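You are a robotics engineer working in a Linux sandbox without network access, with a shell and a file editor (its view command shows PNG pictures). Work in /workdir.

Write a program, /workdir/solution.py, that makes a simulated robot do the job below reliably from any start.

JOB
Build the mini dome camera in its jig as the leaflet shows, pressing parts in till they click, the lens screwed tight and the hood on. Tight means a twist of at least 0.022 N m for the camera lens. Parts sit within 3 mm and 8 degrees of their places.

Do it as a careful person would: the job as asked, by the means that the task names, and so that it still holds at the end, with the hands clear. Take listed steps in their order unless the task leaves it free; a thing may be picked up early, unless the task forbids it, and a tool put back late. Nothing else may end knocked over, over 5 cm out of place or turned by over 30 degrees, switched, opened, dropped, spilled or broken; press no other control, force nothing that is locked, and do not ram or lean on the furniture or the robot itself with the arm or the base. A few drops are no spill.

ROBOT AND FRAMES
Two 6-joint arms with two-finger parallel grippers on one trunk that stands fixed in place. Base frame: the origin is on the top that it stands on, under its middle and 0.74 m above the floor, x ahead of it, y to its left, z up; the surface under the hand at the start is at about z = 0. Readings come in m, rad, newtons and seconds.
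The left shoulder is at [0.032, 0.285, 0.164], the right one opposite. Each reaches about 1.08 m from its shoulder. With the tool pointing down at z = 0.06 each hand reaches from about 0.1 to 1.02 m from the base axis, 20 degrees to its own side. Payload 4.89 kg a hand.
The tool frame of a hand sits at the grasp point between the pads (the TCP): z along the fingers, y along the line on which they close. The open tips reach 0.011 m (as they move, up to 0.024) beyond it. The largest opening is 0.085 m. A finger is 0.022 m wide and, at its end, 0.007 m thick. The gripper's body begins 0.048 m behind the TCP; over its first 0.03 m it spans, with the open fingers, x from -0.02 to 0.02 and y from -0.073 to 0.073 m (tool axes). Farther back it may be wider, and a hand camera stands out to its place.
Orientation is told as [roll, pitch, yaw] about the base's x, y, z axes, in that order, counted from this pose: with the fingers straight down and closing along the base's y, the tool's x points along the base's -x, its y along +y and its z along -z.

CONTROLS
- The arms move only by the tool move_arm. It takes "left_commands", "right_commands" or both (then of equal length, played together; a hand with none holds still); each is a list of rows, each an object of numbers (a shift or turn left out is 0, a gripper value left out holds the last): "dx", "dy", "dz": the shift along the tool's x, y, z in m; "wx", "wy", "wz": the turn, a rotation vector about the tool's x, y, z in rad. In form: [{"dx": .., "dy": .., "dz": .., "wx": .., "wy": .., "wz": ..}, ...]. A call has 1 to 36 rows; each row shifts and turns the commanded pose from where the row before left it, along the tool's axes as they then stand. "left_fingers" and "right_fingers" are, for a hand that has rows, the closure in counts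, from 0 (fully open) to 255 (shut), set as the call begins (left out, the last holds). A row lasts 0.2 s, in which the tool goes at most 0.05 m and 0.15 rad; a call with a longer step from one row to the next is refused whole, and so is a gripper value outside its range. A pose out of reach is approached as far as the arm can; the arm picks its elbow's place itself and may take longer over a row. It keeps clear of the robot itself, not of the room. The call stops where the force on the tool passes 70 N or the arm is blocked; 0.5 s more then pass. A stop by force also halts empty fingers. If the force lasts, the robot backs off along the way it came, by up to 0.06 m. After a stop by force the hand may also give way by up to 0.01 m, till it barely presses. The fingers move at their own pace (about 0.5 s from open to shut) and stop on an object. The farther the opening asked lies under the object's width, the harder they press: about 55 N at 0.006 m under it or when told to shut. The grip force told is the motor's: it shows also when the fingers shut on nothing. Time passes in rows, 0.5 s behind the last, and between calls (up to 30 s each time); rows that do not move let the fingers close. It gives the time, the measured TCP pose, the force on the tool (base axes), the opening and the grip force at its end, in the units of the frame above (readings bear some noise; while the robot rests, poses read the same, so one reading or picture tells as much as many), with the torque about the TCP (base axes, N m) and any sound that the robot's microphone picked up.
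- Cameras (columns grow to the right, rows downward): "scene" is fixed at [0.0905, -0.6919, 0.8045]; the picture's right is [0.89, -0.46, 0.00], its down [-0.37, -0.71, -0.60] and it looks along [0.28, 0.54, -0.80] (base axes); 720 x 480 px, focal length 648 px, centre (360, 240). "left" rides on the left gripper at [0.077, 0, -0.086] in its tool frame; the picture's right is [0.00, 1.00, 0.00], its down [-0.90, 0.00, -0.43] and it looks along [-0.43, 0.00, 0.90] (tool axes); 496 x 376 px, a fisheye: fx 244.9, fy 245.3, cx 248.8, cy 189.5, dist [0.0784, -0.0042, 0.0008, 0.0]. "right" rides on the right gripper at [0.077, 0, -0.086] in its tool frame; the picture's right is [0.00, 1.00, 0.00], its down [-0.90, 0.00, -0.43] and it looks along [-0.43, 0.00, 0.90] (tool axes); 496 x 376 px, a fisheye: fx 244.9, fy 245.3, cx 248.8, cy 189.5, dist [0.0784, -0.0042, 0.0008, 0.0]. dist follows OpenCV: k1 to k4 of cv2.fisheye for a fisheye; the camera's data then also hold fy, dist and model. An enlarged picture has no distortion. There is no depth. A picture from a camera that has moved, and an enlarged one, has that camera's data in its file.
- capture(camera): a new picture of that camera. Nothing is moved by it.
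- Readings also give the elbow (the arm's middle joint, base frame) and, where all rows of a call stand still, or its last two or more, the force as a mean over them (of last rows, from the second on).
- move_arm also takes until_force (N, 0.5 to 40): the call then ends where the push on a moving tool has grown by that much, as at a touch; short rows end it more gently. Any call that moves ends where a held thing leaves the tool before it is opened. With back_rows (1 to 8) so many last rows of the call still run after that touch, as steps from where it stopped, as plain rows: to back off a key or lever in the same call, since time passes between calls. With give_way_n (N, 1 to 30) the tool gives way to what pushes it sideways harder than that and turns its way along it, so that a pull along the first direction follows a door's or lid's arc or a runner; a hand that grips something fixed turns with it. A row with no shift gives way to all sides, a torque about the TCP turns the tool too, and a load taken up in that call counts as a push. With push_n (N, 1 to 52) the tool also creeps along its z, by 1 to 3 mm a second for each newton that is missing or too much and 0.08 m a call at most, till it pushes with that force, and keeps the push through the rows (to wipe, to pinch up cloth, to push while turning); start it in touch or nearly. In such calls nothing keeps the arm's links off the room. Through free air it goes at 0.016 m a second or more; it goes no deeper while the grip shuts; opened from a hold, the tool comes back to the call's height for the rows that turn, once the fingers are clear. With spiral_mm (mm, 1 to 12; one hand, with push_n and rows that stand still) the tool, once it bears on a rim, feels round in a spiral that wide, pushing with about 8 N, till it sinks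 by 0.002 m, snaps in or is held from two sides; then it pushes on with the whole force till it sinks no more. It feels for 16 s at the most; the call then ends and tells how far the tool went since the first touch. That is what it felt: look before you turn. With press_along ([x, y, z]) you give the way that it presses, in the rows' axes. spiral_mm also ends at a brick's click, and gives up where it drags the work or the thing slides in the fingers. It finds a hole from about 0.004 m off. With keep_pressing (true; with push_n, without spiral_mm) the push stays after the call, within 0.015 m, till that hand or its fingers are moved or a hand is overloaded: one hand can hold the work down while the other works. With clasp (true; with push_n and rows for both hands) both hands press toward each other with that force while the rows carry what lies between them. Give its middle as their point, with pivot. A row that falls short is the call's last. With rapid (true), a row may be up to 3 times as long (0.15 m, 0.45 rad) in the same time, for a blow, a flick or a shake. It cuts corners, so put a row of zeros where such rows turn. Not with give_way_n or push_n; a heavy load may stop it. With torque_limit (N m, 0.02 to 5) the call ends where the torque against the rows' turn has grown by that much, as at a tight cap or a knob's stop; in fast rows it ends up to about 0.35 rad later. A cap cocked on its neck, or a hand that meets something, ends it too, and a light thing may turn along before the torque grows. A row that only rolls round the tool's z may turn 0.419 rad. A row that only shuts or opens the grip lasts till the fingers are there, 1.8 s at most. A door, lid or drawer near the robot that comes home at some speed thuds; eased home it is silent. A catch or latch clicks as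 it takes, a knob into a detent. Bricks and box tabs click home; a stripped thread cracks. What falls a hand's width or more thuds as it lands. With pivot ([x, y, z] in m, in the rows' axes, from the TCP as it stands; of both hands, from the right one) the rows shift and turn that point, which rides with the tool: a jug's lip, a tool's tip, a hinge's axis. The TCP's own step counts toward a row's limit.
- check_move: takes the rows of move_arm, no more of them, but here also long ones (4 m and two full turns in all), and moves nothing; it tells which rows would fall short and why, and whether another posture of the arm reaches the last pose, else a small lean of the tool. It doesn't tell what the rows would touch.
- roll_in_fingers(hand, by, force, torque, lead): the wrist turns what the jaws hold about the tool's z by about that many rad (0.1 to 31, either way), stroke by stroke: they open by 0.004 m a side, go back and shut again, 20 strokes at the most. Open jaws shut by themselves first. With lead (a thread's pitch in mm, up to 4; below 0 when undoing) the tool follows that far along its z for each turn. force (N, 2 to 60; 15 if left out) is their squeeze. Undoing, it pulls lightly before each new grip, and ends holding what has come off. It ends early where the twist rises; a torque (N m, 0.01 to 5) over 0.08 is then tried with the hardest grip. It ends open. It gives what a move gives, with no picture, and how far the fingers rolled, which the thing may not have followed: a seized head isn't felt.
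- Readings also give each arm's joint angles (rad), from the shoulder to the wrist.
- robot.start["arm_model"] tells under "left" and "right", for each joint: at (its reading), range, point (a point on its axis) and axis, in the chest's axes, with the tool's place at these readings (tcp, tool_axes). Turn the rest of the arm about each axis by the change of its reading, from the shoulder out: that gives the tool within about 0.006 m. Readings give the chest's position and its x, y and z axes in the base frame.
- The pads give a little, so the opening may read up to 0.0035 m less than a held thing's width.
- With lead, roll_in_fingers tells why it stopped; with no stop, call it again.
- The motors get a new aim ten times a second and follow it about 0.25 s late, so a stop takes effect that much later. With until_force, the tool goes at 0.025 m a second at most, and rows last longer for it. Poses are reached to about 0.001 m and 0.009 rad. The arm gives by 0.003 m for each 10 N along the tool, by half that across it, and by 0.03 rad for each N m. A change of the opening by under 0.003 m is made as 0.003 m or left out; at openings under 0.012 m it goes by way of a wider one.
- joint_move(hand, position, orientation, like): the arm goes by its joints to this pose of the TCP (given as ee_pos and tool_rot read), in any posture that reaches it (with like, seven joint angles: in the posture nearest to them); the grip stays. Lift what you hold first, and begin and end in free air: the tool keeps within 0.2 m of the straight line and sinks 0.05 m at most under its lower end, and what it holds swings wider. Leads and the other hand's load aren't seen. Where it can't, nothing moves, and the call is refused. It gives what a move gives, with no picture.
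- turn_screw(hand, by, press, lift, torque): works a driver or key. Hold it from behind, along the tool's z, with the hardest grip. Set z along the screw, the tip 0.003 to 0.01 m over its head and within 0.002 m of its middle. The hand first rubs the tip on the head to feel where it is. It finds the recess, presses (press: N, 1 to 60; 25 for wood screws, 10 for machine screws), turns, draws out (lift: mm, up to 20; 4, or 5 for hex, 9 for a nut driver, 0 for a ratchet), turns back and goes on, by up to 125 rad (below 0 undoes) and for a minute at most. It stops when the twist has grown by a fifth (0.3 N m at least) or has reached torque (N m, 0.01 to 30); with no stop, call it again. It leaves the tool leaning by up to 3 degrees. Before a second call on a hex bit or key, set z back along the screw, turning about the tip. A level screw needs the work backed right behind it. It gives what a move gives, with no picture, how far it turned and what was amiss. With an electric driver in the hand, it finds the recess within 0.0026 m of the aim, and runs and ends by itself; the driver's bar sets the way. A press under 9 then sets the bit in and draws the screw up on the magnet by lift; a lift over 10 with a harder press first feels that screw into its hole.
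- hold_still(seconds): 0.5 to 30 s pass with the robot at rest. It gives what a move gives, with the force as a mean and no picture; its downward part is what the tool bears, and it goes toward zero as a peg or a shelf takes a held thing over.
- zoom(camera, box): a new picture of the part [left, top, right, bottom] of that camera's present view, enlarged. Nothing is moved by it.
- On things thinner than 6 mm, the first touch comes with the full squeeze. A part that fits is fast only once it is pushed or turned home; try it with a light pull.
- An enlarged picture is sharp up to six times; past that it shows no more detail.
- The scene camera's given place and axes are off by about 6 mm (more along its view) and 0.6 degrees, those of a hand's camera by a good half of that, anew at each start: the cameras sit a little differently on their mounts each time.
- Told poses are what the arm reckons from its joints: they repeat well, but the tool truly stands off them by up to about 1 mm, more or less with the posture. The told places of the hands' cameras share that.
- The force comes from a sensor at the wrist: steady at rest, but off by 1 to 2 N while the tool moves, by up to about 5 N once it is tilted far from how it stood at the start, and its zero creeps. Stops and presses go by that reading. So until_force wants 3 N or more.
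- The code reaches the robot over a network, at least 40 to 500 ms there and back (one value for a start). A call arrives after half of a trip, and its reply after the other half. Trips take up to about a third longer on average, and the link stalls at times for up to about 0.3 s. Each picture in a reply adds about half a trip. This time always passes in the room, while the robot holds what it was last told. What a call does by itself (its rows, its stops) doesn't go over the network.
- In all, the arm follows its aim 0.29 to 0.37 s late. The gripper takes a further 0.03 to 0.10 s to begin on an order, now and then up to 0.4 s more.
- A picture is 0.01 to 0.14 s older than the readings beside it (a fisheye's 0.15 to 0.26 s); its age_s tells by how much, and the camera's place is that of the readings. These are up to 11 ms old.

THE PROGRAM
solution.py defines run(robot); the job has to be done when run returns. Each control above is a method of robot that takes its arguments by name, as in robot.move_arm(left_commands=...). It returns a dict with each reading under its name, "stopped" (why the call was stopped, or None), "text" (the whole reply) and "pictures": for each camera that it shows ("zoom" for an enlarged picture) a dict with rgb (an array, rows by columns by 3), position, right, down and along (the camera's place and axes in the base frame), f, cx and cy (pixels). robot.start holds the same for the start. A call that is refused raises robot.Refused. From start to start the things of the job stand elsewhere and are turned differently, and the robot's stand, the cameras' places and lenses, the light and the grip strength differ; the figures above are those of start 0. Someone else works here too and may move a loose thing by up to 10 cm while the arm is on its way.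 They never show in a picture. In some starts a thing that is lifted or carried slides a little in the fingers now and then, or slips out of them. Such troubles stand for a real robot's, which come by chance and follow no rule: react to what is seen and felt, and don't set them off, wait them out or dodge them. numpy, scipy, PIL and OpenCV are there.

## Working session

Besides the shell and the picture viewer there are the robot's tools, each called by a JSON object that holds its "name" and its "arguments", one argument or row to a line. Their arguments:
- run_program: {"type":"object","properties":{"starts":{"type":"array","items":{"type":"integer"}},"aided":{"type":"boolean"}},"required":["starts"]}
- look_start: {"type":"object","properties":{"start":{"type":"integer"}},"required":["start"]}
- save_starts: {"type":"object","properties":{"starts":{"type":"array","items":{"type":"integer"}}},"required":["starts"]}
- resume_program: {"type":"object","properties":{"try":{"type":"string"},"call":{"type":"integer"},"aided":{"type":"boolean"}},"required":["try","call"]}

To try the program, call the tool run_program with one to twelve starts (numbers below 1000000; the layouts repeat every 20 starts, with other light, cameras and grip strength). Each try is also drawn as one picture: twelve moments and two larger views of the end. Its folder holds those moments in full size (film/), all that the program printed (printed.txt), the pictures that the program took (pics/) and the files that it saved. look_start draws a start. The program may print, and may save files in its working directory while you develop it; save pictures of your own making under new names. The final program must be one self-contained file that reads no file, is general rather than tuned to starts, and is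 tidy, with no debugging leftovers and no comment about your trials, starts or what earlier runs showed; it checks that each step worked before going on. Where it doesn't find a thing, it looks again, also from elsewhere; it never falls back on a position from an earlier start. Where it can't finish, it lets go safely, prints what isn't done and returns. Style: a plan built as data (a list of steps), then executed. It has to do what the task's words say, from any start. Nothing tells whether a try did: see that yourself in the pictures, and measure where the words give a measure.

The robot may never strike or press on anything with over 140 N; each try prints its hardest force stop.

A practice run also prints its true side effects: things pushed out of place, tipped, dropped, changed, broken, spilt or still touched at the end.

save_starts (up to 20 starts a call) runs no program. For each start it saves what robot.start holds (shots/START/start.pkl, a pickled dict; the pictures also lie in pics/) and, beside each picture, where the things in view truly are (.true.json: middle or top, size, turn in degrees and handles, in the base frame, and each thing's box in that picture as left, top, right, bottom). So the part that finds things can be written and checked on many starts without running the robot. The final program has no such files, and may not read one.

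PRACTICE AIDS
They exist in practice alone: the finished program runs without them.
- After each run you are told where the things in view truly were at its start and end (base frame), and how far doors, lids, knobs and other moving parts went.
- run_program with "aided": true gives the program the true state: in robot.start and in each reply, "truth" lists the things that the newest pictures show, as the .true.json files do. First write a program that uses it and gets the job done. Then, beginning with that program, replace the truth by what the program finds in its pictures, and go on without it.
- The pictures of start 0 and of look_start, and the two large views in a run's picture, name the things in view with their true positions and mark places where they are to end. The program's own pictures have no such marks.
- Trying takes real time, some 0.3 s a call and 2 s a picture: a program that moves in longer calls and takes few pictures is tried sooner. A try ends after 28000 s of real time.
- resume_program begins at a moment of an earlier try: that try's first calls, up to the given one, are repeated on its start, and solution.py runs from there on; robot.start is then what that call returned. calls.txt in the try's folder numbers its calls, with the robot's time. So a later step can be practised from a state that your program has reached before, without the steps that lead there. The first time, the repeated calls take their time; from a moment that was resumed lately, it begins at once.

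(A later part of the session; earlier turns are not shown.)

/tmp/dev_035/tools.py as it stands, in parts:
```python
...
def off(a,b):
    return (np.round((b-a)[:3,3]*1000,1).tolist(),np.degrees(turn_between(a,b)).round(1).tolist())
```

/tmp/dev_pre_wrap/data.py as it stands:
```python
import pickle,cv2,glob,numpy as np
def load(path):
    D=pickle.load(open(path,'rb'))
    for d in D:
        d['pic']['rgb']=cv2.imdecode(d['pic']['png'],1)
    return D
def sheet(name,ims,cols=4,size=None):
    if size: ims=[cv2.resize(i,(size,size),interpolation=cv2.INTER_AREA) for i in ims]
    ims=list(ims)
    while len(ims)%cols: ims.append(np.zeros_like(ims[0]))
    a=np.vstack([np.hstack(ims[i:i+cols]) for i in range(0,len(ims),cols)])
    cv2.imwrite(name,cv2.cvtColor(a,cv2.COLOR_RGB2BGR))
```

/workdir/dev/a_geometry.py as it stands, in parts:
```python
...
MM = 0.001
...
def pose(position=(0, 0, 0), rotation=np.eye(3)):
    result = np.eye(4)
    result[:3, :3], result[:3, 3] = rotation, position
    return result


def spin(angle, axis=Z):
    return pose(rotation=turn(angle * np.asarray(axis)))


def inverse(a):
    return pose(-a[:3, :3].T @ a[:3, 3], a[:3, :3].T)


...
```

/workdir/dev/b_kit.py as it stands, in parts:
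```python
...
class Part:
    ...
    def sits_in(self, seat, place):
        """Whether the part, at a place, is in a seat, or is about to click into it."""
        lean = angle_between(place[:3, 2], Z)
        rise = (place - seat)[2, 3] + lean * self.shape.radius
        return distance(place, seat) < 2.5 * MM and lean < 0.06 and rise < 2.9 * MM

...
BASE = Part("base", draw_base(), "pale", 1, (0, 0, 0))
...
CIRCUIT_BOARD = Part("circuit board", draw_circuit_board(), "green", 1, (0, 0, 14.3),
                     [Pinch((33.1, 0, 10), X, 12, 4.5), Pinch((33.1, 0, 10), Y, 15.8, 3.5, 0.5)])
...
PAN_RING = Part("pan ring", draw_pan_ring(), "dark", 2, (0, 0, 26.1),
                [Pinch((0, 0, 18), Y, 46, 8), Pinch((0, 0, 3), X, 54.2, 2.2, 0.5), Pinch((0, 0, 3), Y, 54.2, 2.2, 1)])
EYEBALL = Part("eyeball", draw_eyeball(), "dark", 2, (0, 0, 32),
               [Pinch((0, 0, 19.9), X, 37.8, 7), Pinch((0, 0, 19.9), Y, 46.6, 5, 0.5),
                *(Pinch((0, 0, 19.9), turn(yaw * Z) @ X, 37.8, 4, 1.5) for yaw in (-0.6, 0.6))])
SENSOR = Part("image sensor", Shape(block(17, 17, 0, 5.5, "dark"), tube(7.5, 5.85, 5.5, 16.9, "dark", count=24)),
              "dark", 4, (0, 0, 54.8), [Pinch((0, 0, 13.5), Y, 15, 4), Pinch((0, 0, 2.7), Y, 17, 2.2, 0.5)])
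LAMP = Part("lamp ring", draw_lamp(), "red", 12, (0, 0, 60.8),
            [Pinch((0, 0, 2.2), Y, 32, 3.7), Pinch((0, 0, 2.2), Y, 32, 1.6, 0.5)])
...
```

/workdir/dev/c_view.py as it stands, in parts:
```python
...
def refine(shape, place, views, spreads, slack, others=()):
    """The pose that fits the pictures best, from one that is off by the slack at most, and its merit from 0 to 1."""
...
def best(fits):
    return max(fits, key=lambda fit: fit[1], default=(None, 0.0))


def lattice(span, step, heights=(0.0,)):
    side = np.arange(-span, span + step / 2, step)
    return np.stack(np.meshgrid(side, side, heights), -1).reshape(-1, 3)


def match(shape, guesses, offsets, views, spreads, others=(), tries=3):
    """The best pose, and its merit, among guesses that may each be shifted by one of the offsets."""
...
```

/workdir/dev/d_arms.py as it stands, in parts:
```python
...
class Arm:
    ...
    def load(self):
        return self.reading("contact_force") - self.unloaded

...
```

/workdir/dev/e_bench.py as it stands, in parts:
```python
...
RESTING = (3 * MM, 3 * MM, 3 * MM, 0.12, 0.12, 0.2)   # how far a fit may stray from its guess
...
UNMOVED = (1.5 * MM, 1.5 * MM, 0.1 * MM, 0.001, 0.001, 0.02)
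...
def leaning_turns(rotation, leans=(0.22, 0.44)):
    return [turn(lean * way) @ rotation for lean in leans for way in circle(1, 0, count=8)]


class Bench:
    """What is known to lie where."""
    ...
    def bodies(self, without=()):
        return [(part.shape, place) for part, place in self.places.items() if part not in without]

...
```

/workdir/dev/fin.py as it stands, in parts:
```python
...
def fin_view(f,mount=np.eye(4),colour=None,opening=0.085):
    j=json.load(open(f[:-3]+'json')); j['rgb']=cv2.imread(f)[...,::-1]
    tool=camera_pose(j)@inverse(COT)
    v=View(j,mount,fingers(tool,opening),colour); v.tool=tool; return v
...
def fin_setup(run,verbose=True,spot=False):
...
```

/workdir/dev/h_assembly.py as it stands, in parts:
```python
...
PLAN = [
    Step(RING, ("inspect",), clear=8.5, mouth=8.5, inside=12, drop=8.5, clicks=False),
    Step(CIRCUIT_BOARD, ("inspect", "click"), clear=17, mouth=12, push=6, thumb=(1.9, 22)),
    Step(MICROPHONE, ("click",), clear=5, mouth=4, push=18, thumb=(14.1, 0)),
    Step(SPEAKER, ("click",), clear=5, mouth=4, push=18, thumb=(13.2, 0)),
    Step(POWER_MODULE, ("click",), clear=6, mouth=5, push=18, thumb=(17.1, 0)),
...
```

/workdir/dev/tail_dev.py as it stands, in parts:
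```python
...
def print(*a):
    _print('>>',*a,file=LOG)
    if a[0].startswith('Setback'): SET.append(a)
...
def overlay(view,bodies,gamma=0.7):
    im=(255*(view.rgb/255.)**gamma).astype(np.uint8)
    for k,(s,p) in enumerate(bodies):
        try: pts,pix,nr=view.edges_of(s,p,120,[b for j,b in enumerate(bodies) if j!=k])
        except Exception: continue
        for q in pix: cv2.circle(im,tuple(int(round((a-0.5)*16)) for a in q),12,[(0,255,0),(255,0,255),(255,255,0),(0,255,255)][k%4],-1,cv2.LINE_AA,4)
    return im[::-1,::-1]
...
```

```bash
cd /workdir; cat dev/e_bench.py
```

```text
# ---------------------------------------------------------------- finding things

RESTING = (3 * MM, 3 * MM, 3 * MM, 0.12, 0.12, 0.2)   # how far a fit may stray from its guess
LEVEL = (3 * MM, 3 * MM, 0.3 * MM, 0.002, 0.002, 0.1)
UNMOVED = (1.5 * MM, 1.5 * MM, 0.1 * MM, 0.001, 0.001, 0.02)
GLIMPSED, FOUND, SURE = 0.35, 0.5, 0.68               # merits
BASE_YAWS = np.arange(-0.6, 0.61, 0.075)              # how far the base may be turned from a guess
MIDWAY = np.array([0.38, 0, 0])                       # where both arms reach well


def resting_turns(part, attitudes):
    """The different looks of a part in these attitudes, as rotation matrices."""
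    for down in attitudes:
        axial = abs(down[2]) > 0.99
        span = 2 * np.pi if not axial else 2 * np.pi / part.symmetry if part.symmetry else 0.1
        for yaw in np.arange(0, span - 0.01, np.pi / 12):
            yield turn(yaw * Z) @ shortest_turn(down, -Z)


def leaning_turns(rotation, leans=(0.22, 0.44)):
    return [turn(lean * way) @ rotation for lean in leans for way in circle(1, 0, count=8)]


class Bench:
    """What is known to lie where."""

    def __init__(self):
        self.places, self.last_seen = {}, {}
        self.fitted, self.lifted = [BASE], set()
        self.fumbles = Counter()   # how often each pinch didn't hold
        self.false_clues = []      # points at which a close look showed no part
        self.board = self.leaflet = None
        self.stands = np.empty((0, 3))

    def ground(self, points):
        """The height of the table, the kit board or the camera's decks under the points."""
        if self.board is None:
            return np.full(np.shape(points)[:-1], BOARD_TOP)
        local = apply(inverse(self.board), points) - KIT_BOARD.middle
        on_board = (np.abs(local[..., :2]) < KIT_BOARD.corners.max(0)[:2] - KIT_BOARD.middle[:2] + MM).all(-1)
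        off_axis = np.linalg.norm((points - self.places[BASE][:3, 3])[..., :2], axis=-1)
        decks = [MM * height * (off_axis < MM * radius) for part, radius, height in DECKS if part in self.fitted]
        return BOARD_TOP * on_board + np.max(decks, 0)

    def behind_leaflet(self, points, beside=5 * MM):
        """How deep the points lie in the space that the leaning leaflet and the wall behind it take."""
        local = apply(inverse(self.leaflet), points)
        depth = local @ np.array([np.sin(np.pi / 3), 0, -np.cos(np.pi / 3)]) + 2 * MM
        back, width, top = LEAFLET.corners.max(0)
        depth = np.minimum(np.minimum(depth, top - local[..., 2]), width + beside - np.abs(local[..., 1]))
        return np.maximum(depth, local[..., 0] - back - 15 * MM)

    def middle(self, part):
        return apply(self.places[part], part.shape.middle)

    def seat(self, part):
        return self.places[BASE] @ part.seat

    def loose_kin(self, part):
        return [each for parts in LOOK_ALIKES if part in parts for each in parts if each not in self.fitted]

    def lose(self, part):
        self.last_seen[part] = self.middle(part)
        del self.places[part]

    def bodies(self, without=()):
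        return [(part.shape, place) for part, place in self.places.items() if part not in without]

    def points(self, without=()):
        """Points on the stands and the parts."""
        clouds = [apply(place, part.cloud) for part, place in self.places.items() if part not in without]
        return np.vstack([self.stands, *clouds])

    def free_spot(self, part):
        """A point on the kit board with room for a part and a hand, within easy reach."""
        spots = apply(self.board, list(product(np.arange(-0.03, 0.15, 0.02), np.arange(-0.28, 0.29, 0.02), [0])))
        room = cKDTree(self.points(without=[part])[:, :2]).query(spots[:, :2])[0]
        merits = np.minimum(room, part.shape.radius + 0.05) - 0.05 * np.linalg.norm(spots - MIDWAY, axis=1)
        return spots[merits.argmax()]

    def resting(self, part, rotation, point):
        """The pose of a part that rests, turned so, with its middle over a point."""
        beneath = self.stands[np.linalg.norm(self.stands[:, :2] - point[:2], axis=1) < 0.55 * part.shape.radius]
        level = max([self.ground(point), *beneath[:, 2]])
        if part in self.lifted and np.linalg.norm((self.seat(part)[:3, 3] - point)[:2]) < 4 * MM:
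            level = self.seat(part)[2, 3]
        middle = rotation @ part.shape.middle
        return pose([*(point - middle)[:2], level - (part.shape.corners @ rotation[2]).min()], rotation)

    def level_off(self, part, place):
        """The exact resting pose where the part is close to one, else its pose as it is."""
        turns = np.array([(place @ turned)[:3, :3] for turned in part.spins(360)])
        downs = np.einsum("tij,aj->tai", turns, part.attitudes)
        number, attitude = np.unravel_index(downs[..., 2].argmin(), downs.shape[:2])
        down, middle = downs[number, attitude], apply(place, part.shape.middle)
        rested = self.resting(part, shortest_turn(down, -Z) @ turns[number], middle)
        near = angle_between(down, -Z) < 0.1 and np.linalg.norm(apply(rested, part.shape.middle) - middle) < 2.2 * MM
        return rested if near else place @ pose(rotation=place[:3, :3].T @ turns[number])

    def neighbours(self, part):
        """The loose parts that lie close to a part, the nearest first."""
        plan = cKDTree(apply(self.places[part], part.cloud)[:, :2])
        gaps = {other: plan.query(apply(place, other.cloud)[:, :2], distance_upper_bound=0.06)[0].min()
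                for other, place in self.places.items() if other not in (part, *self.fitted)}
        return sorted((other for other in gaps if gaps[other] < np.inf), key=gaps.get)

    def lying_on(self, part):
        """The loose parts that reach over a part, so that it can't be lifted."""
        below = apply(self.places[part], part.cloud)
        plan = cKDTree(below[:, :2])
        for other in self.neighbours(part):
            above = apply(self.places[other], other.cloud)
            apart, nearest = plan.query(above[:, :2], distance_upper_bound=1.5 * MM)
            over = np.isfinite(apart)
            if over.sum() > 10 and np.mean(above[over, 2] - below[nearest[over], 2]) > 0:
                yield other

    def taken(self, point, part):
        """Whether the leaflet or another known part explains what shows at a point."""
        if self.leaflet is not None and self.behind_leaflet(point, 0) > 0:
            return True
        may_lie_on = list(self.places) if part is RING else [RING] * (part is CIRCUIT_BOARD)
        if part in self.lifted:
            may_lie_on += [other for other in self.fitted if not other.paint == part.paint == "dark"]
        radius = part.shape.radius
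        return any(other not in (part, *may_lie_on) and other.shape.radius > 0.6 * radius
                   and np.linalg.norm((apply(place, other.cloud) - point)[:, :2], axis=1).min() < 0.2 * radius
                   for other, place in self.places.items())

    def times_refuted(self, point):
        return sum(np.linalg.norm(point - other) < 0.03 for other in self.false_clues)

    def clues_to(self, part, views, thorough=True):
        """Points where patches of the part's colour, or of its dark end, show in its size."""
        points, size = [], 2 * part.shape.radius
        colours = [part.paint] + ["dark"] * (part is HOOD or (thorough and part is POWER_MODULE))
        for view, colour in product(views, colours):
            least = 0.55 if colour == "dark" and part is not HOOD else 0.3
            for point, length in view.patches(colour, BOARD_TOP + part.shape.middle[2], size):
                point = view.on_level(view.project(point), self.ground(point) + part.shape.middle[2])
                if least * size < length < 1.35 * size and not self.taken(point, part):
                    points.append((abs(np.log(length / (0.9 * size))), point))
        chosen = []
        for _, point in sorted(points, key=lambda entry: entry[0]):
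            if all(np.linalg.norm(point - other) > 0.25 * size for other in chosen):
                chosen.append(point)
        return chosen

    def fit(self, part, views, point, thorough, believed=None):
        """The part's best pose near a point, and its merit."""
        radius, others = part.shape.radius, self.bodies(without=[part])
        offsets = lattice(0.6 * radius + 3 * MM, radius / 20, np.arange(-8 * MM, 13 * MM, max(2 * MM, radius / 12)))

        def best_of(rotations, guesses=()):
            guesses = [*guesses, *(self.resting(part, rotation, point) for rotation in rotations)]
            place, merit = match(part.shape, guesses, offsets, views, RESTING, others)
            if place is None:
                return None, 0.0
            spill = min((view.spill(part.shape, place, part.paint) for view in views if view.sees(point)), default=0)
            sunk = (self.resting(part, place[:3, :3], apply(place, part.shape.middle)) - place)[2, 3] / MM
            upturned = max(0.0, -place[2, 2])
            doubts = 0.25 * spill * (part.paint == "dark") + 0.08 * np.clip(sunk - 1, 0, 1) + 0.04 * upturned
            return place, merit - doubts

        usual = part.attitudes[:4] if thorough or part.paint != "dark" else part.attitudes[:1]
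        fits = [best_of(resting_turns(part, [down])) for down in usual]
        if believed is not None:
            fits += [best_of([], [believed])]
        if thorough and best(fits)[1] < SURE:
            fits += [best_of(resting_turns(part, part.attitudes[4:]))]
        if (thorough or part is RING) and 0 < best(fits)[1] < SURE:
            fits += [best_of(leaning_turns(best(fits)[0][:3, :3]))]
        return best(fits)

    def spot(self, parts, views, thorough):
        """Notes where each missing one of some parts shows best; of look-alikes, the best fit gets a spot."""
        parts = [part for part in parts if part not in self.places]
        fits = [(*self.fit(part, views, point, thorough), part)
                for part in parts for point in self.clues_to(part, views, thorough)]
        for place, merit, part in sorted(fits, key=lambda fit: -fit[1]):
            if merit > FOUND and part not in self.places and not self.taken(apply(place, part.shape.middle), part):
                self.places[part] = place

    def find_base(self, views):
        """The base's place, not yet its turn, and the fit's merit."""
        return best(match(BASE.shape, [self.resting(BASE, np.eye(3), point)], lattice(40 * MM, 2 * MM), views, LEVEL)
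                    for point in self.clues_to(BASE, views))

    def find_fixtures(self, views):
        base = self.places[BASE]
        values, _ = adjust(KIT_BOARD, views, lambda values: (nudged(base, values), [view.camera for view in views]),
                           LEVEL, (16, 10, 6, 3), count=500)
        self.board = nudged(base, values)
        self.stands = apply(self.board, STANDS.cloud())
        guess = self.board @ pose([240 * MM, 0, -BOARD_TOP])
        offsets = lattice(0.12, 2 * MM) @ self.board[:3, :3].T
        offsets = offsets[np.abs(offsets @ self.board[:3, 0]) < 19 * MM]
        views = [view for view in views if view.on_level(view.centre, 0)[0] > self.board[0, 3] + 0.1]
        total = sum(view.evidence(LEAFLET, guess, offsets) for view in views)
        self.leaflet = refine(LEAFLET, shifted(guess, offsets[total.argmax()]), views, LEVEL, 4 * MM)[0]


def fit_mount(views, base):
    """From a camera's pictures of the base: how it sits on its hand, the base's pose, and whether both are sure."""
    spreads = np.array([5 * MM, 5 * MM, 0.05 * MM, 1e-5, 1e-5, 0.05, 3.5 * MM, 3.5 * MM, 6 * MM, 0.005, 0.005, 0.005])
    base = pose([*base[:2, 3], BOARD_TOP], turn(turn_between(np.eye(4), base) * Z))
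    middle, spots = apply(base, BASE.shape.middle), []
    for view in views:
        sight = unit(view.eye - middle) * np.linalg.norm(view.eye - middle) / 0.2
        guesses = [shifted(base, nearer * MM * sight) for nearer in range(-12, 13, 3)]
        place, _ = match(BASE.shape, guesses, lattice(22 * MM, 0.5 * MM), [view], (4 * MM,) * 3 + LEVEL[3:], tries=4)
        spots.append(apply(inverse(view.camera) @ place, BASE.shape.middle))

    def arrange(values):
        return nudged(base, values[:6]), [view.told @ nudged(np.eye(4), values[6:]) for view in views]

    def misses(values):
        place, cameras = arrange(values)
        expected = np.array([apply(inverse(camera) @ place, BASE.shape.middle) for camera in cameras])
        ranges = np.linalg.norm(expected, axis=1) - np.linalg.norm(spots, axis=1)
        return np.r_[np.ravel(unit(expected) - unit(np.array(spots))) / 0.002, ranges / (1.5 * MM), values / spreads]

    rough = least_squares(misses, np.zeros(12), x_scale=spreads, loss="soft_l1").x
    deeper = np.r_[np.zeros(6), 3 * MM * unit(spots[2]), np.zeros(3)]
    values, support = best(adjust(BASE.shape, views, arrange, spreads, (5, 4, 3, 3, 2, 2), start=start, count=150)
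                           for start in (rough, rough + deeper, rough - deeper))
    base, cameras = arrange(values)
    yaw, marked = best(adjust(BASE_MARKS, views, lambda yaw: (base @ spin(yaw[0]), cameras), [1.0], (14, 9, 5, 3, 2),
                              [(BASE.shape, base @ spin(start))], np.array([start]), 400) for start in BASE_YAWS)
    return nudged(np.eye(4), values[6:]), base @ spin(yaw[0]), support > 0.62 and marked > FOUND
```

```bash
cd /workdir; cat dev/g_job.py; sed -n 395,445p runs/062_start809/calls.txt | cut -c1-220
```

```text
# ---------------------------------------------------------------- looking for parts

CLEAR = 0.11          # hands and what they hold travel above this height
STAND_OFF = 0.085     # a hand looks from this far back before it takes a part
CLOSE_LOOK = 0.115    # from this far, at the kit
WARY_LOOK = 0.2       # at something unknown beside the kit
WIDE_LOOK = 0.28      # round the place where a part went missing
SURVEYS = (           # looks over the bench: the hands' x and backward lean, the left hand's stops in y, the right's
    (0.42, 0.0, (0.36, 0.15), (-0.48, -0.27, -0.06)),
    (0.42, 0.35, (0.5, 0.3, 0.1), (-0.55, -0.32, -0.1)),
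    (0.46, 0.0, (0.66, 0.46, 0.26, 0.05), (-0.68, -0.38, -0.16)),
    (0.57, 0.0, (0.55, 0.33, 0.11), (-0.55, -0.33, -0.11)),
)


class Setback(Exception):
    """A step went wrong and has to be begun again."""


def backed(tool, by):
    return tool @ pose(-by * Z)


class Scout:
    """Moves the hands over the bench and finds things with their cameras."""

    def __init__(self, robot):
        self.readings = dict(robot.start, clicks=0)
        self.arms = [Arm(robot, self.readings, side) for side in ("left", "right")]
        self.bench = Bench()
        self.surveys = cycle(SURVEYS)

    def check_grip(self, arm):
        part = arm.part
        if part and not arm.gripping:
            self.bench.last_seen[part] = apply(arm.tool @ arm.hold, part.shape.middle) * [1, 1, 0]
            self.bench.fumbles[arm.grip.pinch] += 1
            arm.part = None
            raise Setback(f"the {part.name} slipped out of the fingers")

    def travel(self, arm, goal, opening=None):
        """Goes up, across and down, over the parts and clear of the leaflet and the shoulders."""
        points = hand_points(round(arm.opening, 2))
        if arm.part:
            points = np.vstack([points, apply(arm.hold, arm.part.shape.corners)])
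        for height in np.arange(CLEAR, 0.35, 0.04):
            ends = [shifted(end, max(0.0, height - apply(end, points)[:, 2].min()) * Z) for end in (arm.tool, goal)]
            way = arm.way([*ends, goal])
            way[1:-1] = [shifted(tool, arm.outward(tool)) for tool in way[1:-1]]
            depths = (self.bench.behind_leaflet(apply(tool, points)).max() for tool in way)
            if self.bench.leaflet is None or all(depth < -4 * MM for depth in depths):
                break
        arrived = arm.follow(way, opening=opening)
        self.check_grip(arm)
        if not arrived:
            arm.blocked.append(goal)
            raise Setback(f"the {arm.side} arm didn't get through")

    def park(self, arm):
        spot = tool_down([0.5, 0.36 * arm.sign, 0.6])
        if distance(arm.tool, spot) > 0.02:
            self.travel(arm, spot)

    def lead(self, arm):
        """Gives one arm the bench to itself."""
        self.park(self.arms[arm is self.arms[0]])

    def survey(self):
        """For each arm, pictures of its half of the bench; each time from other places."""
        x, lean, *stops = next(self.surveys)
        views = {arm: [] for arm in self.arms}
        for arm, line in zip(self.arms, stops):
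            self.lead(arm)
            for y in line:
                tool = tool_down([x, y, 0.36]) @ spin(lean, Y)
                self.travel(arm, tool, WIDE_OPEN)
                views[arm] += [arm.look(apply(tool, [behind, 0, 0.36]), 0.135) for behind in (0.17, -0.03)]
        return views

    def set_up(self):
        """Finds the base and the parts, and learns how each hand's camera sits."""
        views = self.survey()
        for arm in self.arms:
            arm.board_colour = board_colour([view.rgb for view in views[arm]])
            for view in views[arm]:
                view.board_colour = arm.board_colour
        everything = sum(views.values(), [])
        base, _ = self.bench.find_base(everything)
        if base is None:
            raise Setback("the base is nowhere to be seen")
        for arm in self.arms[::-1]:
            base = self.calibrate(arm, base)
            for view in views[arm]:
                view.camera = view.told @ arm.mount
        self.bench.places[BASE] = base
        self.bench.find_fixtures(everything)
        for thorough in (False, True):
            for parts in LOOK_ALIKES:
                self.bench.spot(parts, everything, thorough)

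    def calibrate(self, arm, base):
        self.lead(arm)
        middle, views = base[:3, 3], []
        level = min(np.arange(-1.5, 1.5, 0.1), key=lambda yaw: strain(arm, tool_down(middle + 0.2 * Z, yaw)))
        for height, yaw, radius in ((0.29, 0, 0.1), (0.117, -2, 0.075), (0.117, 0, 0.075), (0.117, 2, 0.075)):
            self.travel(arm, tool_down(middle + height * Z, level + yaw))
            views.append(arm.look(middle, radius))
        mount, base, sure = fit_mount(views, base)
        if not sure:
            raise Setback(f"the {arm.side} camera doesn't show the base clearly")
        arm.mount = mount
        return base

    def viewpoints(self, arm, point, back, along):
        """Two tool poses from which the arm's camera sees a point from different sides, best along a direction."""
        options, chosen, lowest = [], [], min(0.14, back - 0.02)
        for lean, way, yaw in product((0, 0.25, 0.5), circle(1, 0, count=8), np.arange(-2.5, 3, 0.5)):
            tool = backed(pose(point, turn(lean * way) @ tool_down(point, yaw)[:3, :3]), back)
            points = apply(tool, hand_points(WIDE_OPEN))
            if ((lean or way[0] == 1) and points[:, 2].min() > lowest
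                    and self.bench.behind_leaflet(points).max() < -0.015):
                options.append((tool, unit(apply(tool, arm.camera_on_tool[:3, 3]) - point)))
        for _ in range(2):
            costs = [(abs(angle_between(sight, Z) - 0.5) + 0.1 * tool[0, 0] + 0.2 * angle_between(tool[:3, 2], -Z)
                      + sum(2 * max(0.0, 0.8 - angle_between(sight, before)) for _, before in chosen)
                      + 1.5 * (1 - abs(sight @ along)), (tool, sight)) for tool, sight in options]
            view = cheapest(costs, lambda option: (strain(arm, option[0]), option))[1]
            chosen += [view] if view else []
        return [tool for tool, _ in chosen]

    def views_of(self, point, radius, arm=None, back=CLOSE_LOOK, along=np.zeros(3)):
        arm = arm or self.arms[int(point[1] < self.bench.places[BASE][1, 3] + 0.02)]
        self.lead(arm)
        views = []
        for tool in self.viewpoints(arm, point, back, along):
            self.travel(arm, tool, WIDE_OPEN)
            views.append(arm.look(point, radius))
        return views

    def identify(self, part, point):
        """Looks closely at a point, and notes the exact pose of the part, or of a look-alike, that lies there."""
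        bench, kin = self.bench, self.bench.loose_kin(part)
        here = {each: bench.places[each] for each in kin
                if each in bench.places and np.linalg.norm(bench.middle(each) - point) < each.shape.radius}
        for each in here:
            bench.lose(each)
        axis = here[part][:3, 2] * [1, 1, 0] if part is MICROPHONE and here else np.zeros(3)
        back = CLOSE_LOOK if here or bench.ground(point) > 0 else WARY_LOOK
        views = self.views_of(point, part.shape.radius + 0.025, back=back, along=axis)
        fits = {part: bench.fit(part, views, point, True, here.get(part))}
        if fits[part][1] < SURE:
            fits.update({each: bench.fit(each, views, point, True, here.get(each)) for each in kin if each is not part})
        winner = max(fits, key=lambda each: fits[each][1] + 0.05 * (each is part))
        if fits[winner][1] > FOUND:
            if winner in bench.places:
                bench.last_seen[part] = bench.middle(winner)
            bench.places[winner] = bench.level_off(winner, fits[winner][0])
        else:
            bench.false_clues.append(point)

    def search(self, part):
        """Looks for a part round where it was last or else all over the bench, then closely wherever it may be."""
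        bench, kin = self.bench, self.bench.loose_kin(part)
        if part in bench.last_seen:
            views, doubles = self.views_of(bench.last_seen.pop(part), 0.14, back=WIDE_LOOK), []
        else:
            views = sum(self.survey().values(), [])
            doubles = [bench.middle(each) for each in kin if each in bench.places]
        bench.spot(kin, views, True)
        points = [bench.middle(part)] if part in bench.places else []
        if part in bench.lifted:
            points.append(apply(bench.seat(part), part.shape.middle))
        clues = sorted(bench.clues_to(part, views), key=bench.times_refuted)
        for point in [*points, *clues[:4], *doubles]:
            self.identify(part, point)
            if part in bench.places:
                return
        bench.last_seen.pop(part, None)

    def locate(self, part):
        """Finds a loose part's exact pose."""
        if part in self.bench.places:
            self.identify(part, self.bench.middle(part))
        for _ in range(2):
            if part not in self.bench.places:
                self.search(part)
        if part not in self.bench.places:
            raise Setback(f"the {part.name} is nowhere to be seen")


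# ---------------------------------------------------------------- handling parts

class Hands(Scout):
    """Takes parts, passes them on and sets them down."""

    def close_on(self, stance, part):
        """From just behind a stance, moves in, a little deeper after a fumble, and shuts the fingers on the part."""
        arm, grip = stance.arm, stance.grip
        tool = backed(stance.tool, -0.5 * MM * min(2, self.bench.fumbles[grip.pinch]))
        near = backed(tool, 12 * MM)
        if arm.feel_to(near, 8):
            arm.settle(near)
            arm.feel_to(tool)
        if distance(arm.tool, tool) < 2.5 * MM:
            arm.grip_lightly(grip.width)
            if arm.gripping and -4.8 * MM < arm.opening - grip.width < 2 * MM:
                hold = inverse(arm.tool) @ stance.place
                arm.part, arm.grip, arm.hold = part, grip, shifted(hold, (inverse(grip.tool) - hold)[1, 3] * Y)
                return
            self.bench.fumbles[grip.pinch] += 1
        else:
            arm.blocked.append(tool)
        self.withdraw(arm, grip.openings[1])
        raise Setback(f"the fingers didn't get round the {part.name}")

    def withdraw(self, arm, opening):
        arm.set_opening(opening)
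        arm.part = None
        arm.play([{"dz": -0.016}] * 4)

    def take(self, stance, part):
        arm, bench = stance.arm, self.bench
        self.lead(arm)
        self.travel(arm, backed(stance.tool, STAND_OFF), stance.grip.openings[1])
        view = arm.look(bench.middle(part), part.shape.radius + 0.02)
        others = bench.bodies(without=[part])
        place, merit = match(part.shape, [stance.place], lattice(3 * MM, 0.5 * MM), [view], UNMOVED, others)
        if merit < GLIMPSED:
            raise Setback(f"the {part.name} isn't where it was")
        self.close_on(Stance(arm, stance.grip, place), part)
        del bench.places[part]
        bench.lifted.add(part)
        arm.move(shifted(arm.tool, 0.04 * Z), stride=0.008)
        self.check_grip(arm)

    def check_hold(self, arm):
        """Looks how the part sits in the fingers: as it was taken, or plainly slid or swung."""
        part, shape = arm.part, arm.part.shape
        view = arm.look(apply(arm.tool @ arm.hold, shape.middle), shape.radius + 0.02).relative_to(arm.tool)
        self.check_grip(arm)
        steady = refine(shape, arm.hold, [view], (1.5 * MM, 0.4 * MM, 0.7 * MM, 0.01, 0.015, 0.01), 2 * MM)
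        pads = pose((tip_length(arm.opening) - 3 * MM) * Z)
        swung = [pads @ spin(angle, Y) @ inverse(pads) @ arm.hold for angle in np.arange(-0.45, 0.46, 0.09)]
        down = unit(-arm.tool[2, :3] * [1, 0, 1])
        slides = np.array([by * down + aside * np.cross(down, Y)
                           for by in np.arange(-6, 10, 0.5) for aside in (-0.6, 0, 0.6)])
        slid, merit = match(shape, swung, slides * MM, [view], (MM, 0.4 * MM, MM, 0.02, 0.1, 0.02))
        moved = view.project(apply(slid, shape.corners)) - view.project(apply(steady[0], shape.corners))
        shows = np.linalg.norm(moved, axis=1).max() * view.pixel_size(slid[:3, 3]) > MM
        arm.hold = slid if shows and merit > max(0.65, steady[1] + 0.07) else steady[0]

    def hand_over(self, give, receive):
        giver, taker, part = give.arm, receive.arm, give.arm.part
        self.travel(giver, give.place @ inverse(giver.hold))
        self.travel(taker, backed(receive.tool, 0.06), receive.grip.openings[1])
        self.check_hold(giver)
        place = giver.tool @ giver.hold
        view = taker.look(apply(place, part.shape.middle), part.shape.radius + 0.02)
        view.bodies.append(giver.fingers)
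        spreads, slides = (MM, MM, MM, 0.02, 0.02, 0.02), np.outer(np.arange(-3, 6, 0.5) * MM, giver.tool[:3, 2])
        seen, _ = best([refine(part.shape, place, [view], spreads, 2.5 * MM),
                        match(part.shape, [place], slides, [view], spreads)])
        self.close_on(Stance(taker, receive.grip, seen @ inverse(give.place) @ receive.place), part)
        self.withdraw(giver, give.grip.openings[1])
        self.park(giver)

    def set_down(self, arm, tool):
        """Lowers what the hand holds until it rests, with the tool at about this pose, and lets go."""
        self.travel(arm, shifted(tool, 15 * MM * Z))
        arm.feel_to(shifted(tool, -3 * MM * Z), 4)
        self.bench.places[arm.part] = arm.tool @ arm.hold
        self.withdraw(arm, arm.grip.openings[1])

    def free_hands(self):
        """Sets whatever is still in a hand on a free spot."""
        for arm in self.arms:
            self.check_grip(arm)
            if arm.part:
                self.lead(arm)
                spot, shape = self.bench.free_spot(arm.part), arm.part.shape
                lowest = max(tip_length(arm.opening), apply(arm.hold, shape.corners)[:, 2].max())
                offset = apply(arm.hold, shape.middle) * [1, 1, 0] + lowest * Z
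                tools = [tool_down(spot, yaw) @ pose(-offset) for yaw in np.arange(-1.5, 1.6, 0.5)]
                self.set_down(arm, min(tools, key=lambda tool: strain(arm, tool)))

    def pick_up(self, part, stances):
        """Gets the part into the hand of the last of a route's stances, and gives that stance."""
        self.take(stances[0], part)
        if len(stances) > 2:
            self.hand_over(*stances[1:3])
        return stances[-1]

    def set_aside(self, part):
        """Moves a part whose pose is known to a free spot; tells whether there is a way to."""
        stances = route_aside(self.bench, part, self.arms)
        if stances:
            put = self.pick_up(part, stances)
            self.set_down(put.arm, put.place @ inverse(put.arm.hold))
        return bool(stances)

    def make_room(self, part):
        """Sets aside the nearest of a part's neighbours that can be moved."""
        for other in self.bench.neighbours(part):
            self.locate(other)
            if self.set_aside(other):
                break

    def fetch(self, part, end):
        """Gets a located part into the hand that can set it at the end; gives the stance in which to do so."""
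        for other in list(self.bench.lying_on(part)):
            self.locate(other)
            if other in self.bench.lying_on(part) and self.set_aside(other):
                self.locate(part)
        stances = route(self.bench, part, end, self.arms)
        if (not stances or angle_between(stances[-1].tool[:3, 2], -Z) > 0.3) and self.set_aside(part):
            self.locate(part)
            stances = route(self.bench, part, end, self.arms)
        if not stances:
            self.make_room(part)
            raise Setback(f"no grip on the {part.name} is free")
        return self.pick_up(part, stances)
395 875.6 s move_arm
396 877.3 s move_arm
397 879.0 s move_arm
398 880.5 s move_arm
399 882.0 s move_arm
400 886.7 s move_arm
401 890.4 s move_arm
402 890.4 s zoom
403 890.7 s zoom
404 892.3 s move_arm
405 894.0 s move_arm
406 896.5 s move_arm
407 899.0 s move_arm
408 901.5 s move_arm
409 902.6 s move_arm
410 913.5 s move_arm
411 914.8 s move_arm
412 916.3 s move_arm
413 917.7 s move_arm
414 920.7 s move_arm
415 920.7 s zoom
416 925.3 s move_arm
417 925.4 s zoom
418 930.9 s move_arm
419 936.3 s move_arm
420 936.3 s zoom
421 939.7 s move_arm
422 939.7 s zoom
423 953.8 s move_arm
424 953.9 s zoom
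425 957.1 s move_arm
426 957.1 s zoom
427 971.2 s move_arm
428 971.3 s zoom
429 974.4 s move_arm
430 974.5 s zoom
431 988.4 s move_arm
432 988.5 s zoom
433 991.6 s move_arm
434 991.6 s zoom
435 1005.7 s move_arm
436 1005.8 s zoom
437 1008.9 s move_arm
438 1009.0 s zoom
439 1023.3 s move_arm
440 1023.4 s zoom
441 1026.8 s move_arm
442 1026.8 s zoom
443 1042.6 s move_arm
```

```bash
cd /workdir/dev; cat tools.py | head -80; cat > rep809.py <<'E'
from fin import *
import pickle
def setup(run):
    b,P,M,C=fin_setup(run)
    return b,P,M,C
def side_of(v,M):
    return None
for run,cb,ins,ids in (('062_start809',403,(415,417),((420,422),(440,442))),('062_start808',366,(379,381),((383,385),))):
    b,P,M,C=setup(run)
    pickle.dump((b.places[BASE],P,M,C),open(f'/tmp/{run}.pkl','wb'))
    print(np.round(b.places[BASE][:3,3],4),{h:np.round(M[h][:3,3]*1000,1) for h in M})
E
python3 rep809.py; ls ../runs/062_start809; cat ../runs/062_start808/printed.txt
```

```text
import sys,json,glob,pickle,time
for _f in sorted(glob.glob('/workdir/dev/[a-h]_*.py')):
    exec(compile(open(_f).read(),_f,'exec'))
from data import *
def overlay(view,bodies,scale=1,gamma=0.7,count=260,crop=None):
    im=(255*(view.rgb/255.)**gamma).astype(np.uint8)
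    im=cv2.resize(im,None,fx=scale,fy=scale,interpolation=cv2.INTER_CUBIC)
    allp=[]
    for k,(s,p) in enumerate(bodies):
        pts,pix,nr=view.edges_of(s,p,count,[b for j,b in enumerate(bodies) if j!=k]); allp.append(pix)
        for q in pix: cv2.circle(im,tuple(int(round((a*scale-0.5)*16)) for a in q),10,[(0,255,0),(255,0,255),(255,255,0),(0,255,255)][k%4],-1,cv2.LINE_AA,4)
    if crop and len(allp[0]):
        lo,hi=allp[0].min(0),allp[0].max(0); c=(lo+hi)/2*scale; h=int(max(hi-lo)*scale*crop/2)+6
        im=cv2.getRectSubPix(im,(2*h,2*h),tuple(map(float,c)))
    return im[::-1,::-1]
NAME={BASE:'mini dome base',RING:'sealing ring',CIRCUIT_BOARD:'round circuit board',MICROPHONE:'microphone',SPEAKER:'speaker',POWER_MODULE:'power module',PAN_RING:'pan ring',EYEBALL:'camera eyeball',SENSOR:'image sensor',LAMP:'infrared lamp ring',LENS:'camera lens',LINER:'dome liner',HOOD:'mini dome hood'}
def fingers(tool,opening):
    return [(Shape(*(block(*(h-l)[:2],l[2],h[2],'dark',(l+h)[:2]/2) for l,h in hand_boxes(opening)[:6]/MM)),tool)]
def prep(s):
    MO=pickle.load(open('/workdir/dev/mounts008.pkl','rb'))
    D=load(f'/workdir/runs/008_start{s}/data.pkl')
    ref={h:board_colour([d['pic']['rgb'] for d in D if d['hand']==h and d['tag']=='survey']) for h in('left','right')}
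    for d in D: d['v']=View(d['pic'],MO[s][d['hand']],fingers(d['tool'],d['opening']),ref[d['hand']])
    return D
def run_pics(run):
    d=glob.glob(f'/workdir/runs/{run}*')[0]; out=[]
    for f in sorted(glob.glob(d+'/pics/*_zoom.png')):
        j=json.load(open(f[:-3]+'json')); j['rgb']=cv2.imread(f)[...,::-1]; out.append(j)
    return out
ALL=list(NAME); BY={p.name:p for p in ALL}
def load_views(run):
    d=glob.glob(f'/workdir/runs/{run}*')[0]; out={}
    for fn in sorted(glob.glob(d+'/views*.pkl')):
        f=open(fn,'rb')
        while True:
            try: e=pickle.load(f)
            except Exception: break
            out[e['n']]=e
    return out
def view_of(e,colour=None):
    t=e['told']; pic=dict(right=t[:3,0],down=t[:3,1],along=t[:3,2],position=t[:3,3],f=e['f'],cx=e['c'][0],cy=e['c'][1],rgb=cv2.imdecode(e['png'],1))
    return View(pic,e['mount'],fingers(e['tool'],e['opening']),e['colour'] if colour is None else colour)
def bench_of(run,e):
    d=glob.glob(f'/workdir/runs/{run}*')[0]; ck=pickle.load(open(sorted(glob.glob(d+'/ck_*.pkl'))[0],'rb'))
    b=Bench(); b.board,b.leaflet,b.stands=ck['fix']; b.places={BY[k]:v for k,v in e['places'].items()}; b.fitted=[BY[k] for k in e['fitted']]; return b
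def off(a,b):
    return (np.round((b-a)[:3,3]*1000,1).tolist(),np.degrees(turn_between(a,b)).round(1).tolist())
062_start809 find 0.32 (0.87) right 0.23 (1.00) left -0.35 (1.00) board -0.04 [-0.   0.6 -0.4] leaflet 0.53
[ 0.2951 -0.0207  0.008 ] {'right': array([-1.4, -2.6,  0.8]), 'left': array([ 0.5, -0.3, -2.7])}
062_start808 find -0.24 (0.83) right -0.21 (1.00) left 0.36 (1.00) board -0.07 [ 0.3  0.6 -0.4] leaflet -0.94
[ 0.295  -0.0198  0.008 ] {'right': array([4.5, 0.8, 3.5]), 'left': array([ 7.2, -1.8,  1.4])}
calls.txt
film
film.png
pics
printed.txt
solution.py
The sealing ring is in.
The circuit board is in.
The microphone is in.
The speaker is in.
The power module is in.
The pan ring is in.
The eyeball is in.
The image sensor is in.
Setback: the lamp ring doesn't lie in its seat.
Setback: no grip on the lamp ring is free.
Setback: no grip on the lamp ring is free.
Setback: no grip on the lamp ring is free.
Setback: the lamp ring slipped out of the fingers.
The lamp ring is in.
The lens is tight, at a twist of 0.043 N m.
The lens is in.
The liner is in.
The hood is in.
```

```bash
cd /workdir/dev; cat > rep809b.py <<'E'
from fin import *
import pickle
tiles=[]
for run,cb,ins,ids in (('062_start809',403,(415,417),((420,422),(440,442))),('062_start808',366,(379,381),((383,385),))):
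    base,P,M,C=pickle.load(open(f'/tmp/{run}.pkl','rb'))
    for pair in (ins,*ids):
        res={}
        for h in M:
            vs=[fin_view(P[k],M[h],C[h]) for k in pair]
            res[h]=best(refine(CIRCUIT_BOARD.shape,base@CIRCUIT_BOARD.seat@spin(y),vs,UNMOVED,2.5*MM,[(p.shape,base@spin(y)@p.seat) for p in (PAN_RING,EYEBALL,SENSOR,LAMP)]) for y in (0,-.06,.06,-.12,.12))
        h=max(res,key=lambda h:res[h][1])
        B=res[h][0]@inverse(CIRCUIT_BOARD.seat)
        print(run,pair,h,{k:round(v[1],2) for k,v in res.items()},'base moved',off(base,B))
        vs=[fin_view(P[k],M[h],C[h]) for k in pair]
        b=Bench(); b.board=base
        for p in [BASE]+[s.part for s in PLAN[:9]]:
            b.places[p]=B@p.seat
        b.fitted=list(b.places)
        part=LAMP; step=PLAN[8]
        for y in (0,0.1,0.2,0.26,-0.1,-0.2):
            seat=b.places[part]@spin(y); others=b.bodies(without=[part])
            seated = refine(part.shape, seat, vs, (MM, MM, MM, 0.015, 0.015, 0.1), 2 * MM, others)
            guesses = [pose(seat[:3, 3], rotation) for rotation in [seat[:3, :3], *leaning_turns(seat[:3, :3], (0.1, 0.3))]]
            offsets = lattice(8 * MM, MM, np.arange(0, step.mouth + 4, 2) * MM)
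            astray, merit = match(part.shape, guesses, offsets, vs, RESTING, others)
            print('  yaw',y,'seated',off(seat,seated[0]),round(seated[1],2),part.sits_in(seat,seated[0]),'astray',off(seat,astray),round(merit,2),part.sits_in(seat,astray))
            if y==0 and pair is ins:
                for v in vs:
                    tiles.append(cv2.resize(overlay(v,[(part.shape,seated[0]),(SENSOR.shape,b.places[SENSOR]),(EYEBALL.shape,b.places[EYEBALL])],2,crop=1.7),(450,450)))
                    tiles.append(cv2.resize(overlay(v,[(part.shape,astray),(SENSOR.shape,b.places[SENSOR])],2,crop=1.7),(450,450)))
cv2.imwrite('/tmp/o.png',np.vstack([np.hstack(tiles[i:i+4]) for i in (0,4)])[...,::-1])
E
python3 rep809b.py
```

```text
062_start809 (415, 417) left {'right': np.float64(0.23), 'left': np.float64(0.35)} base moved ([0.4, -0.5, -0.0], [0.0, -0.0, 5.9])
  yaw 0 seated ([0.4, -0.6, 0.2], [-0.1, -0.1, -4.1]) 0.78 True astray ([0.4, -0.6, 0.2], [-0.2, -0.0, -4.1]) 0.77 True
  yaw 0.1 seated ([0.4, -0.6, 0.2], [-0.2, -0.0, 4.9]) 0.67 True astray ([0.4, -0.6, 0.2], [-0.3, -0.1, 4.0]) 0.65 True
  yaw 0.2 seated ([0.4, -0.6, 0.2], [-0.2, -0.0, -0.7]) 0.67 True astray ([0.4, -0.6, 0.2], [-0.3, -0.0, -0.8]) 0.67 True
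  yaw 0.26 seated ([0.4, -0.6, 0.2], [-0.2, -0.0, -4.2]) 0.67 True astray ([0.4, -0.6, 0.2], [-0.3, -0.1, -4.3]) 0.67 True
  yaw -0.1 seated ([0.4, -0.6, 0.2], [-0.1, -0.0, 1.6]) 0.78 True astray ([0.4, -0.6, 0.2], [-0.2, -0.0, 1.5]) 0.78 True
  yaw -0.2 seated ([0.4, -0.6, 0.2], [-0.1, 0.0, 7.2]) 0.78 True astray ([0.4, -0.6, 0.2], [-0.2, -0.0, 7.3]) 0.77 True
062_start809 (420, 422) right {'right': np.float64(0.59), 'left': np.float64(0.38)} base moved ([-0.6, -0.3, -0.0], [-0.0, 0.0, 6.9])
  yaw 0 seated ([0.6, -0.6, 0.5], [-0.1, 0.1, -4.3]) 0.8 True astray ([0.6, -0.6, 0.5], [-0.2, 0.2, -4.2]) 0.8 True
  yaw 0.1 seated ([0.6, -0.6, 0.5], [0.1, 0.0, 4.6]) 0.71 True astray ([0.6, -0.6, 0.5], [0.1, -0.0, 4.7]) 0.71 True
  yaw 0.2 seated ([0.6, -0.6, 0.5], [0.1, 0.0, -1.1]) 0.71 True astray ([0.6, -0.6, 0.6], [0.1, 0.1, -1.0]) 0.71 True
  yaw 0.26 seated ([0.6, -0.6, 0.5], [0.1, 0.0, -4.4]) 0.71 True astray ([0.6, -0.6, 0.5], [0.1, -0.0, -4.5]) 0.71 True
  yaw -0.1 seated ([0.6, -0.6, 0.5], [-0.0, 0.1, 1.3]) 0.8 True astray ([0.6, -0.6, 0.5], [-0.1, 0.2, 1.4]) 0.8 True
  yaw -0.2 seated ([0.6, -0.6, 0.5], [0.0, 0.1, 6.8]) 0.79 True astray ([0.6, -0.6, 0.5], [-0.1, 0.2, 7.0]) 0.8 True
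062_start809 (440, 442) right {'right': np.float64(0.57), 'left': np.float64(0.38)} base moved ([-0.4, -0.5, -0.0], [0.0, 0.0, 6.8])
  yaw 0 seated ([0.6, -0.3, 0.1], [0.2, 0.1, -4.4]) 0.8 True astray ([0.6, -0.3, 0.1], [0.2, 0.2, -4.4]) 0.81 True
  yaw 0.1 seated ([0.6, -0.3, 0.1], [0.2, 0.0, 4.6]) 0.71 True astray ([0.7, -0.3, 0.1], [0.3, -0.0, 4.8]) 0.71 True
  yaw 0.2 seated ([0.6, -0.3, 0.1], [0.2, 0.0, -1.0]) 0.71 True astray ([0.7, -0.3, 0.1], [0.3, -0.0, -0.9]) 0.71 True
  yaw 0.26 seated ([0.6, -0.3, 0.1], [0.2, 0.0, -4.3]) 0.71 True astray ([0.6, -0.3, 0.1], [0.3, 0.1, -4.4]) 0.71 True
  yaw -0.1 seated ([0.6, -0.3, 0.1], [0.2, 0.1, 1.3]) 0.81 True astray ([0.6, -0.3, 0.1], [0.3, 0.1, 1.4]) 0.81 True
  yaw -0.2 seated ([0.6, -0.3, 0.1], [0.2, 0.1, 7.0]) 0.81 True astray ([0.6, -0.3, 0.1], [0.2, 0.1, 7.0]) 0.81 True
062_start808 (379, 381) right {'right': np.float64(0.39), 'left': np.float64(0.29)} base moved ([0.2, -1.0, -0.0], [0.0, 0.0, 1.8])
  yaw 0 seated ([0.4, -1.0, 1.5], [-0.2, 0.1, -2.2]) 0.75 True astray ([0.4, -1.0, 1.5], [-0.3, 0.2, -2.2]) 0.76 True
  yaw 0.1 seated ([0.4, -1.0, 1.5], [-0.2, 0.1, -7.8]) 0.75 True astray ([0.4, -1.0, 1.5], [-0.2, 0.2, -7.9]) 0.76 True
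  yaw 0.2 seated ([0.4, -1.0, 1.5], [-0.1, 0.1, 1.2]) 0.65 True astray ([0.4, -1.0, 1.6], [-0.3, 0.2, 1.2]) 0.66 True
  yaw 0.26 seated ([0.4, -1.0, 1.6], [-0.1, 0.1, -2.2]) 0.65 True astray ([0.4, -1.0, 1.6], [-0.3, 0.2, -2.2]) 0.66 True
  yaw -0.1 seated ([0.4, -1.0, 1.5], [-0.2, 0.2, 3.5]) 0.76 True astray ([0.4, -1.0, 1.5], [-0.3, 0.2, 3.5]) 0.76 True
  yaw -0.2 seated ([0.3, -0.5, 0.6], [0.2, 0.0, 4.2]) 0.54 True astray ([0.4, -1.0, 1.5], [-0.3, 0.3, 9.2]) 0.75 True
062_start808 (383, 385) right {'right': np.float64(0.5), 'left': np.float64(0.34)} base moved ([0.4, -1.2, -0.0], [-0.0, -0.0, 1.1])
  yaw 0 seated ([0.3, -0.8, 0.9], [-0.1, -0.1, -1.4]) 0.76 True astray ([0.3, -0.8, 0.9], [-0.1, -0.1, -1.4]) 0.76 True
  yaw 0.1 seated ([0.3, -0.8, 0.9], [-0.1, -0.1, -7.1]) 0.76 True astray ([0.3, -0.8, 0.9], [-0.1, -0.1, -7.1]) 0.77 True
  yaw 0.2 seated ([0.3, -0.8, 0.9], [-0.0, -0.2, 2.1]) 0.68 True astray ([0.3, -0.8, 1.0], [-0.1, -0.3, 2.2]) 0.68 True
  yaw 0.26 seated ([0.3, -0.8, 0.9], [-0.0, -0.2, -1.4]) 0.67 True astray ([0.3, -0.8, 1.0], [-0.0, -0.3, -1.2]) 0.68 True
  yaw -0.1 seated ([0.3, -0.8, 0.9], [-0.1, -0.1, 4.3]) 0.76 True astray ([0.3, -0.8, 0.9], [-0.2, -0.1, 4.3]) 0.76 True
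  yaw -0.2 seated ([0.3, -0.8, 0.9], [-0.0, -0.2, -4.9]) 0.67 True astray ([0.3, -0.8, 1.0], [-0.0, -0.3, -5.0]) 0.67 True
```

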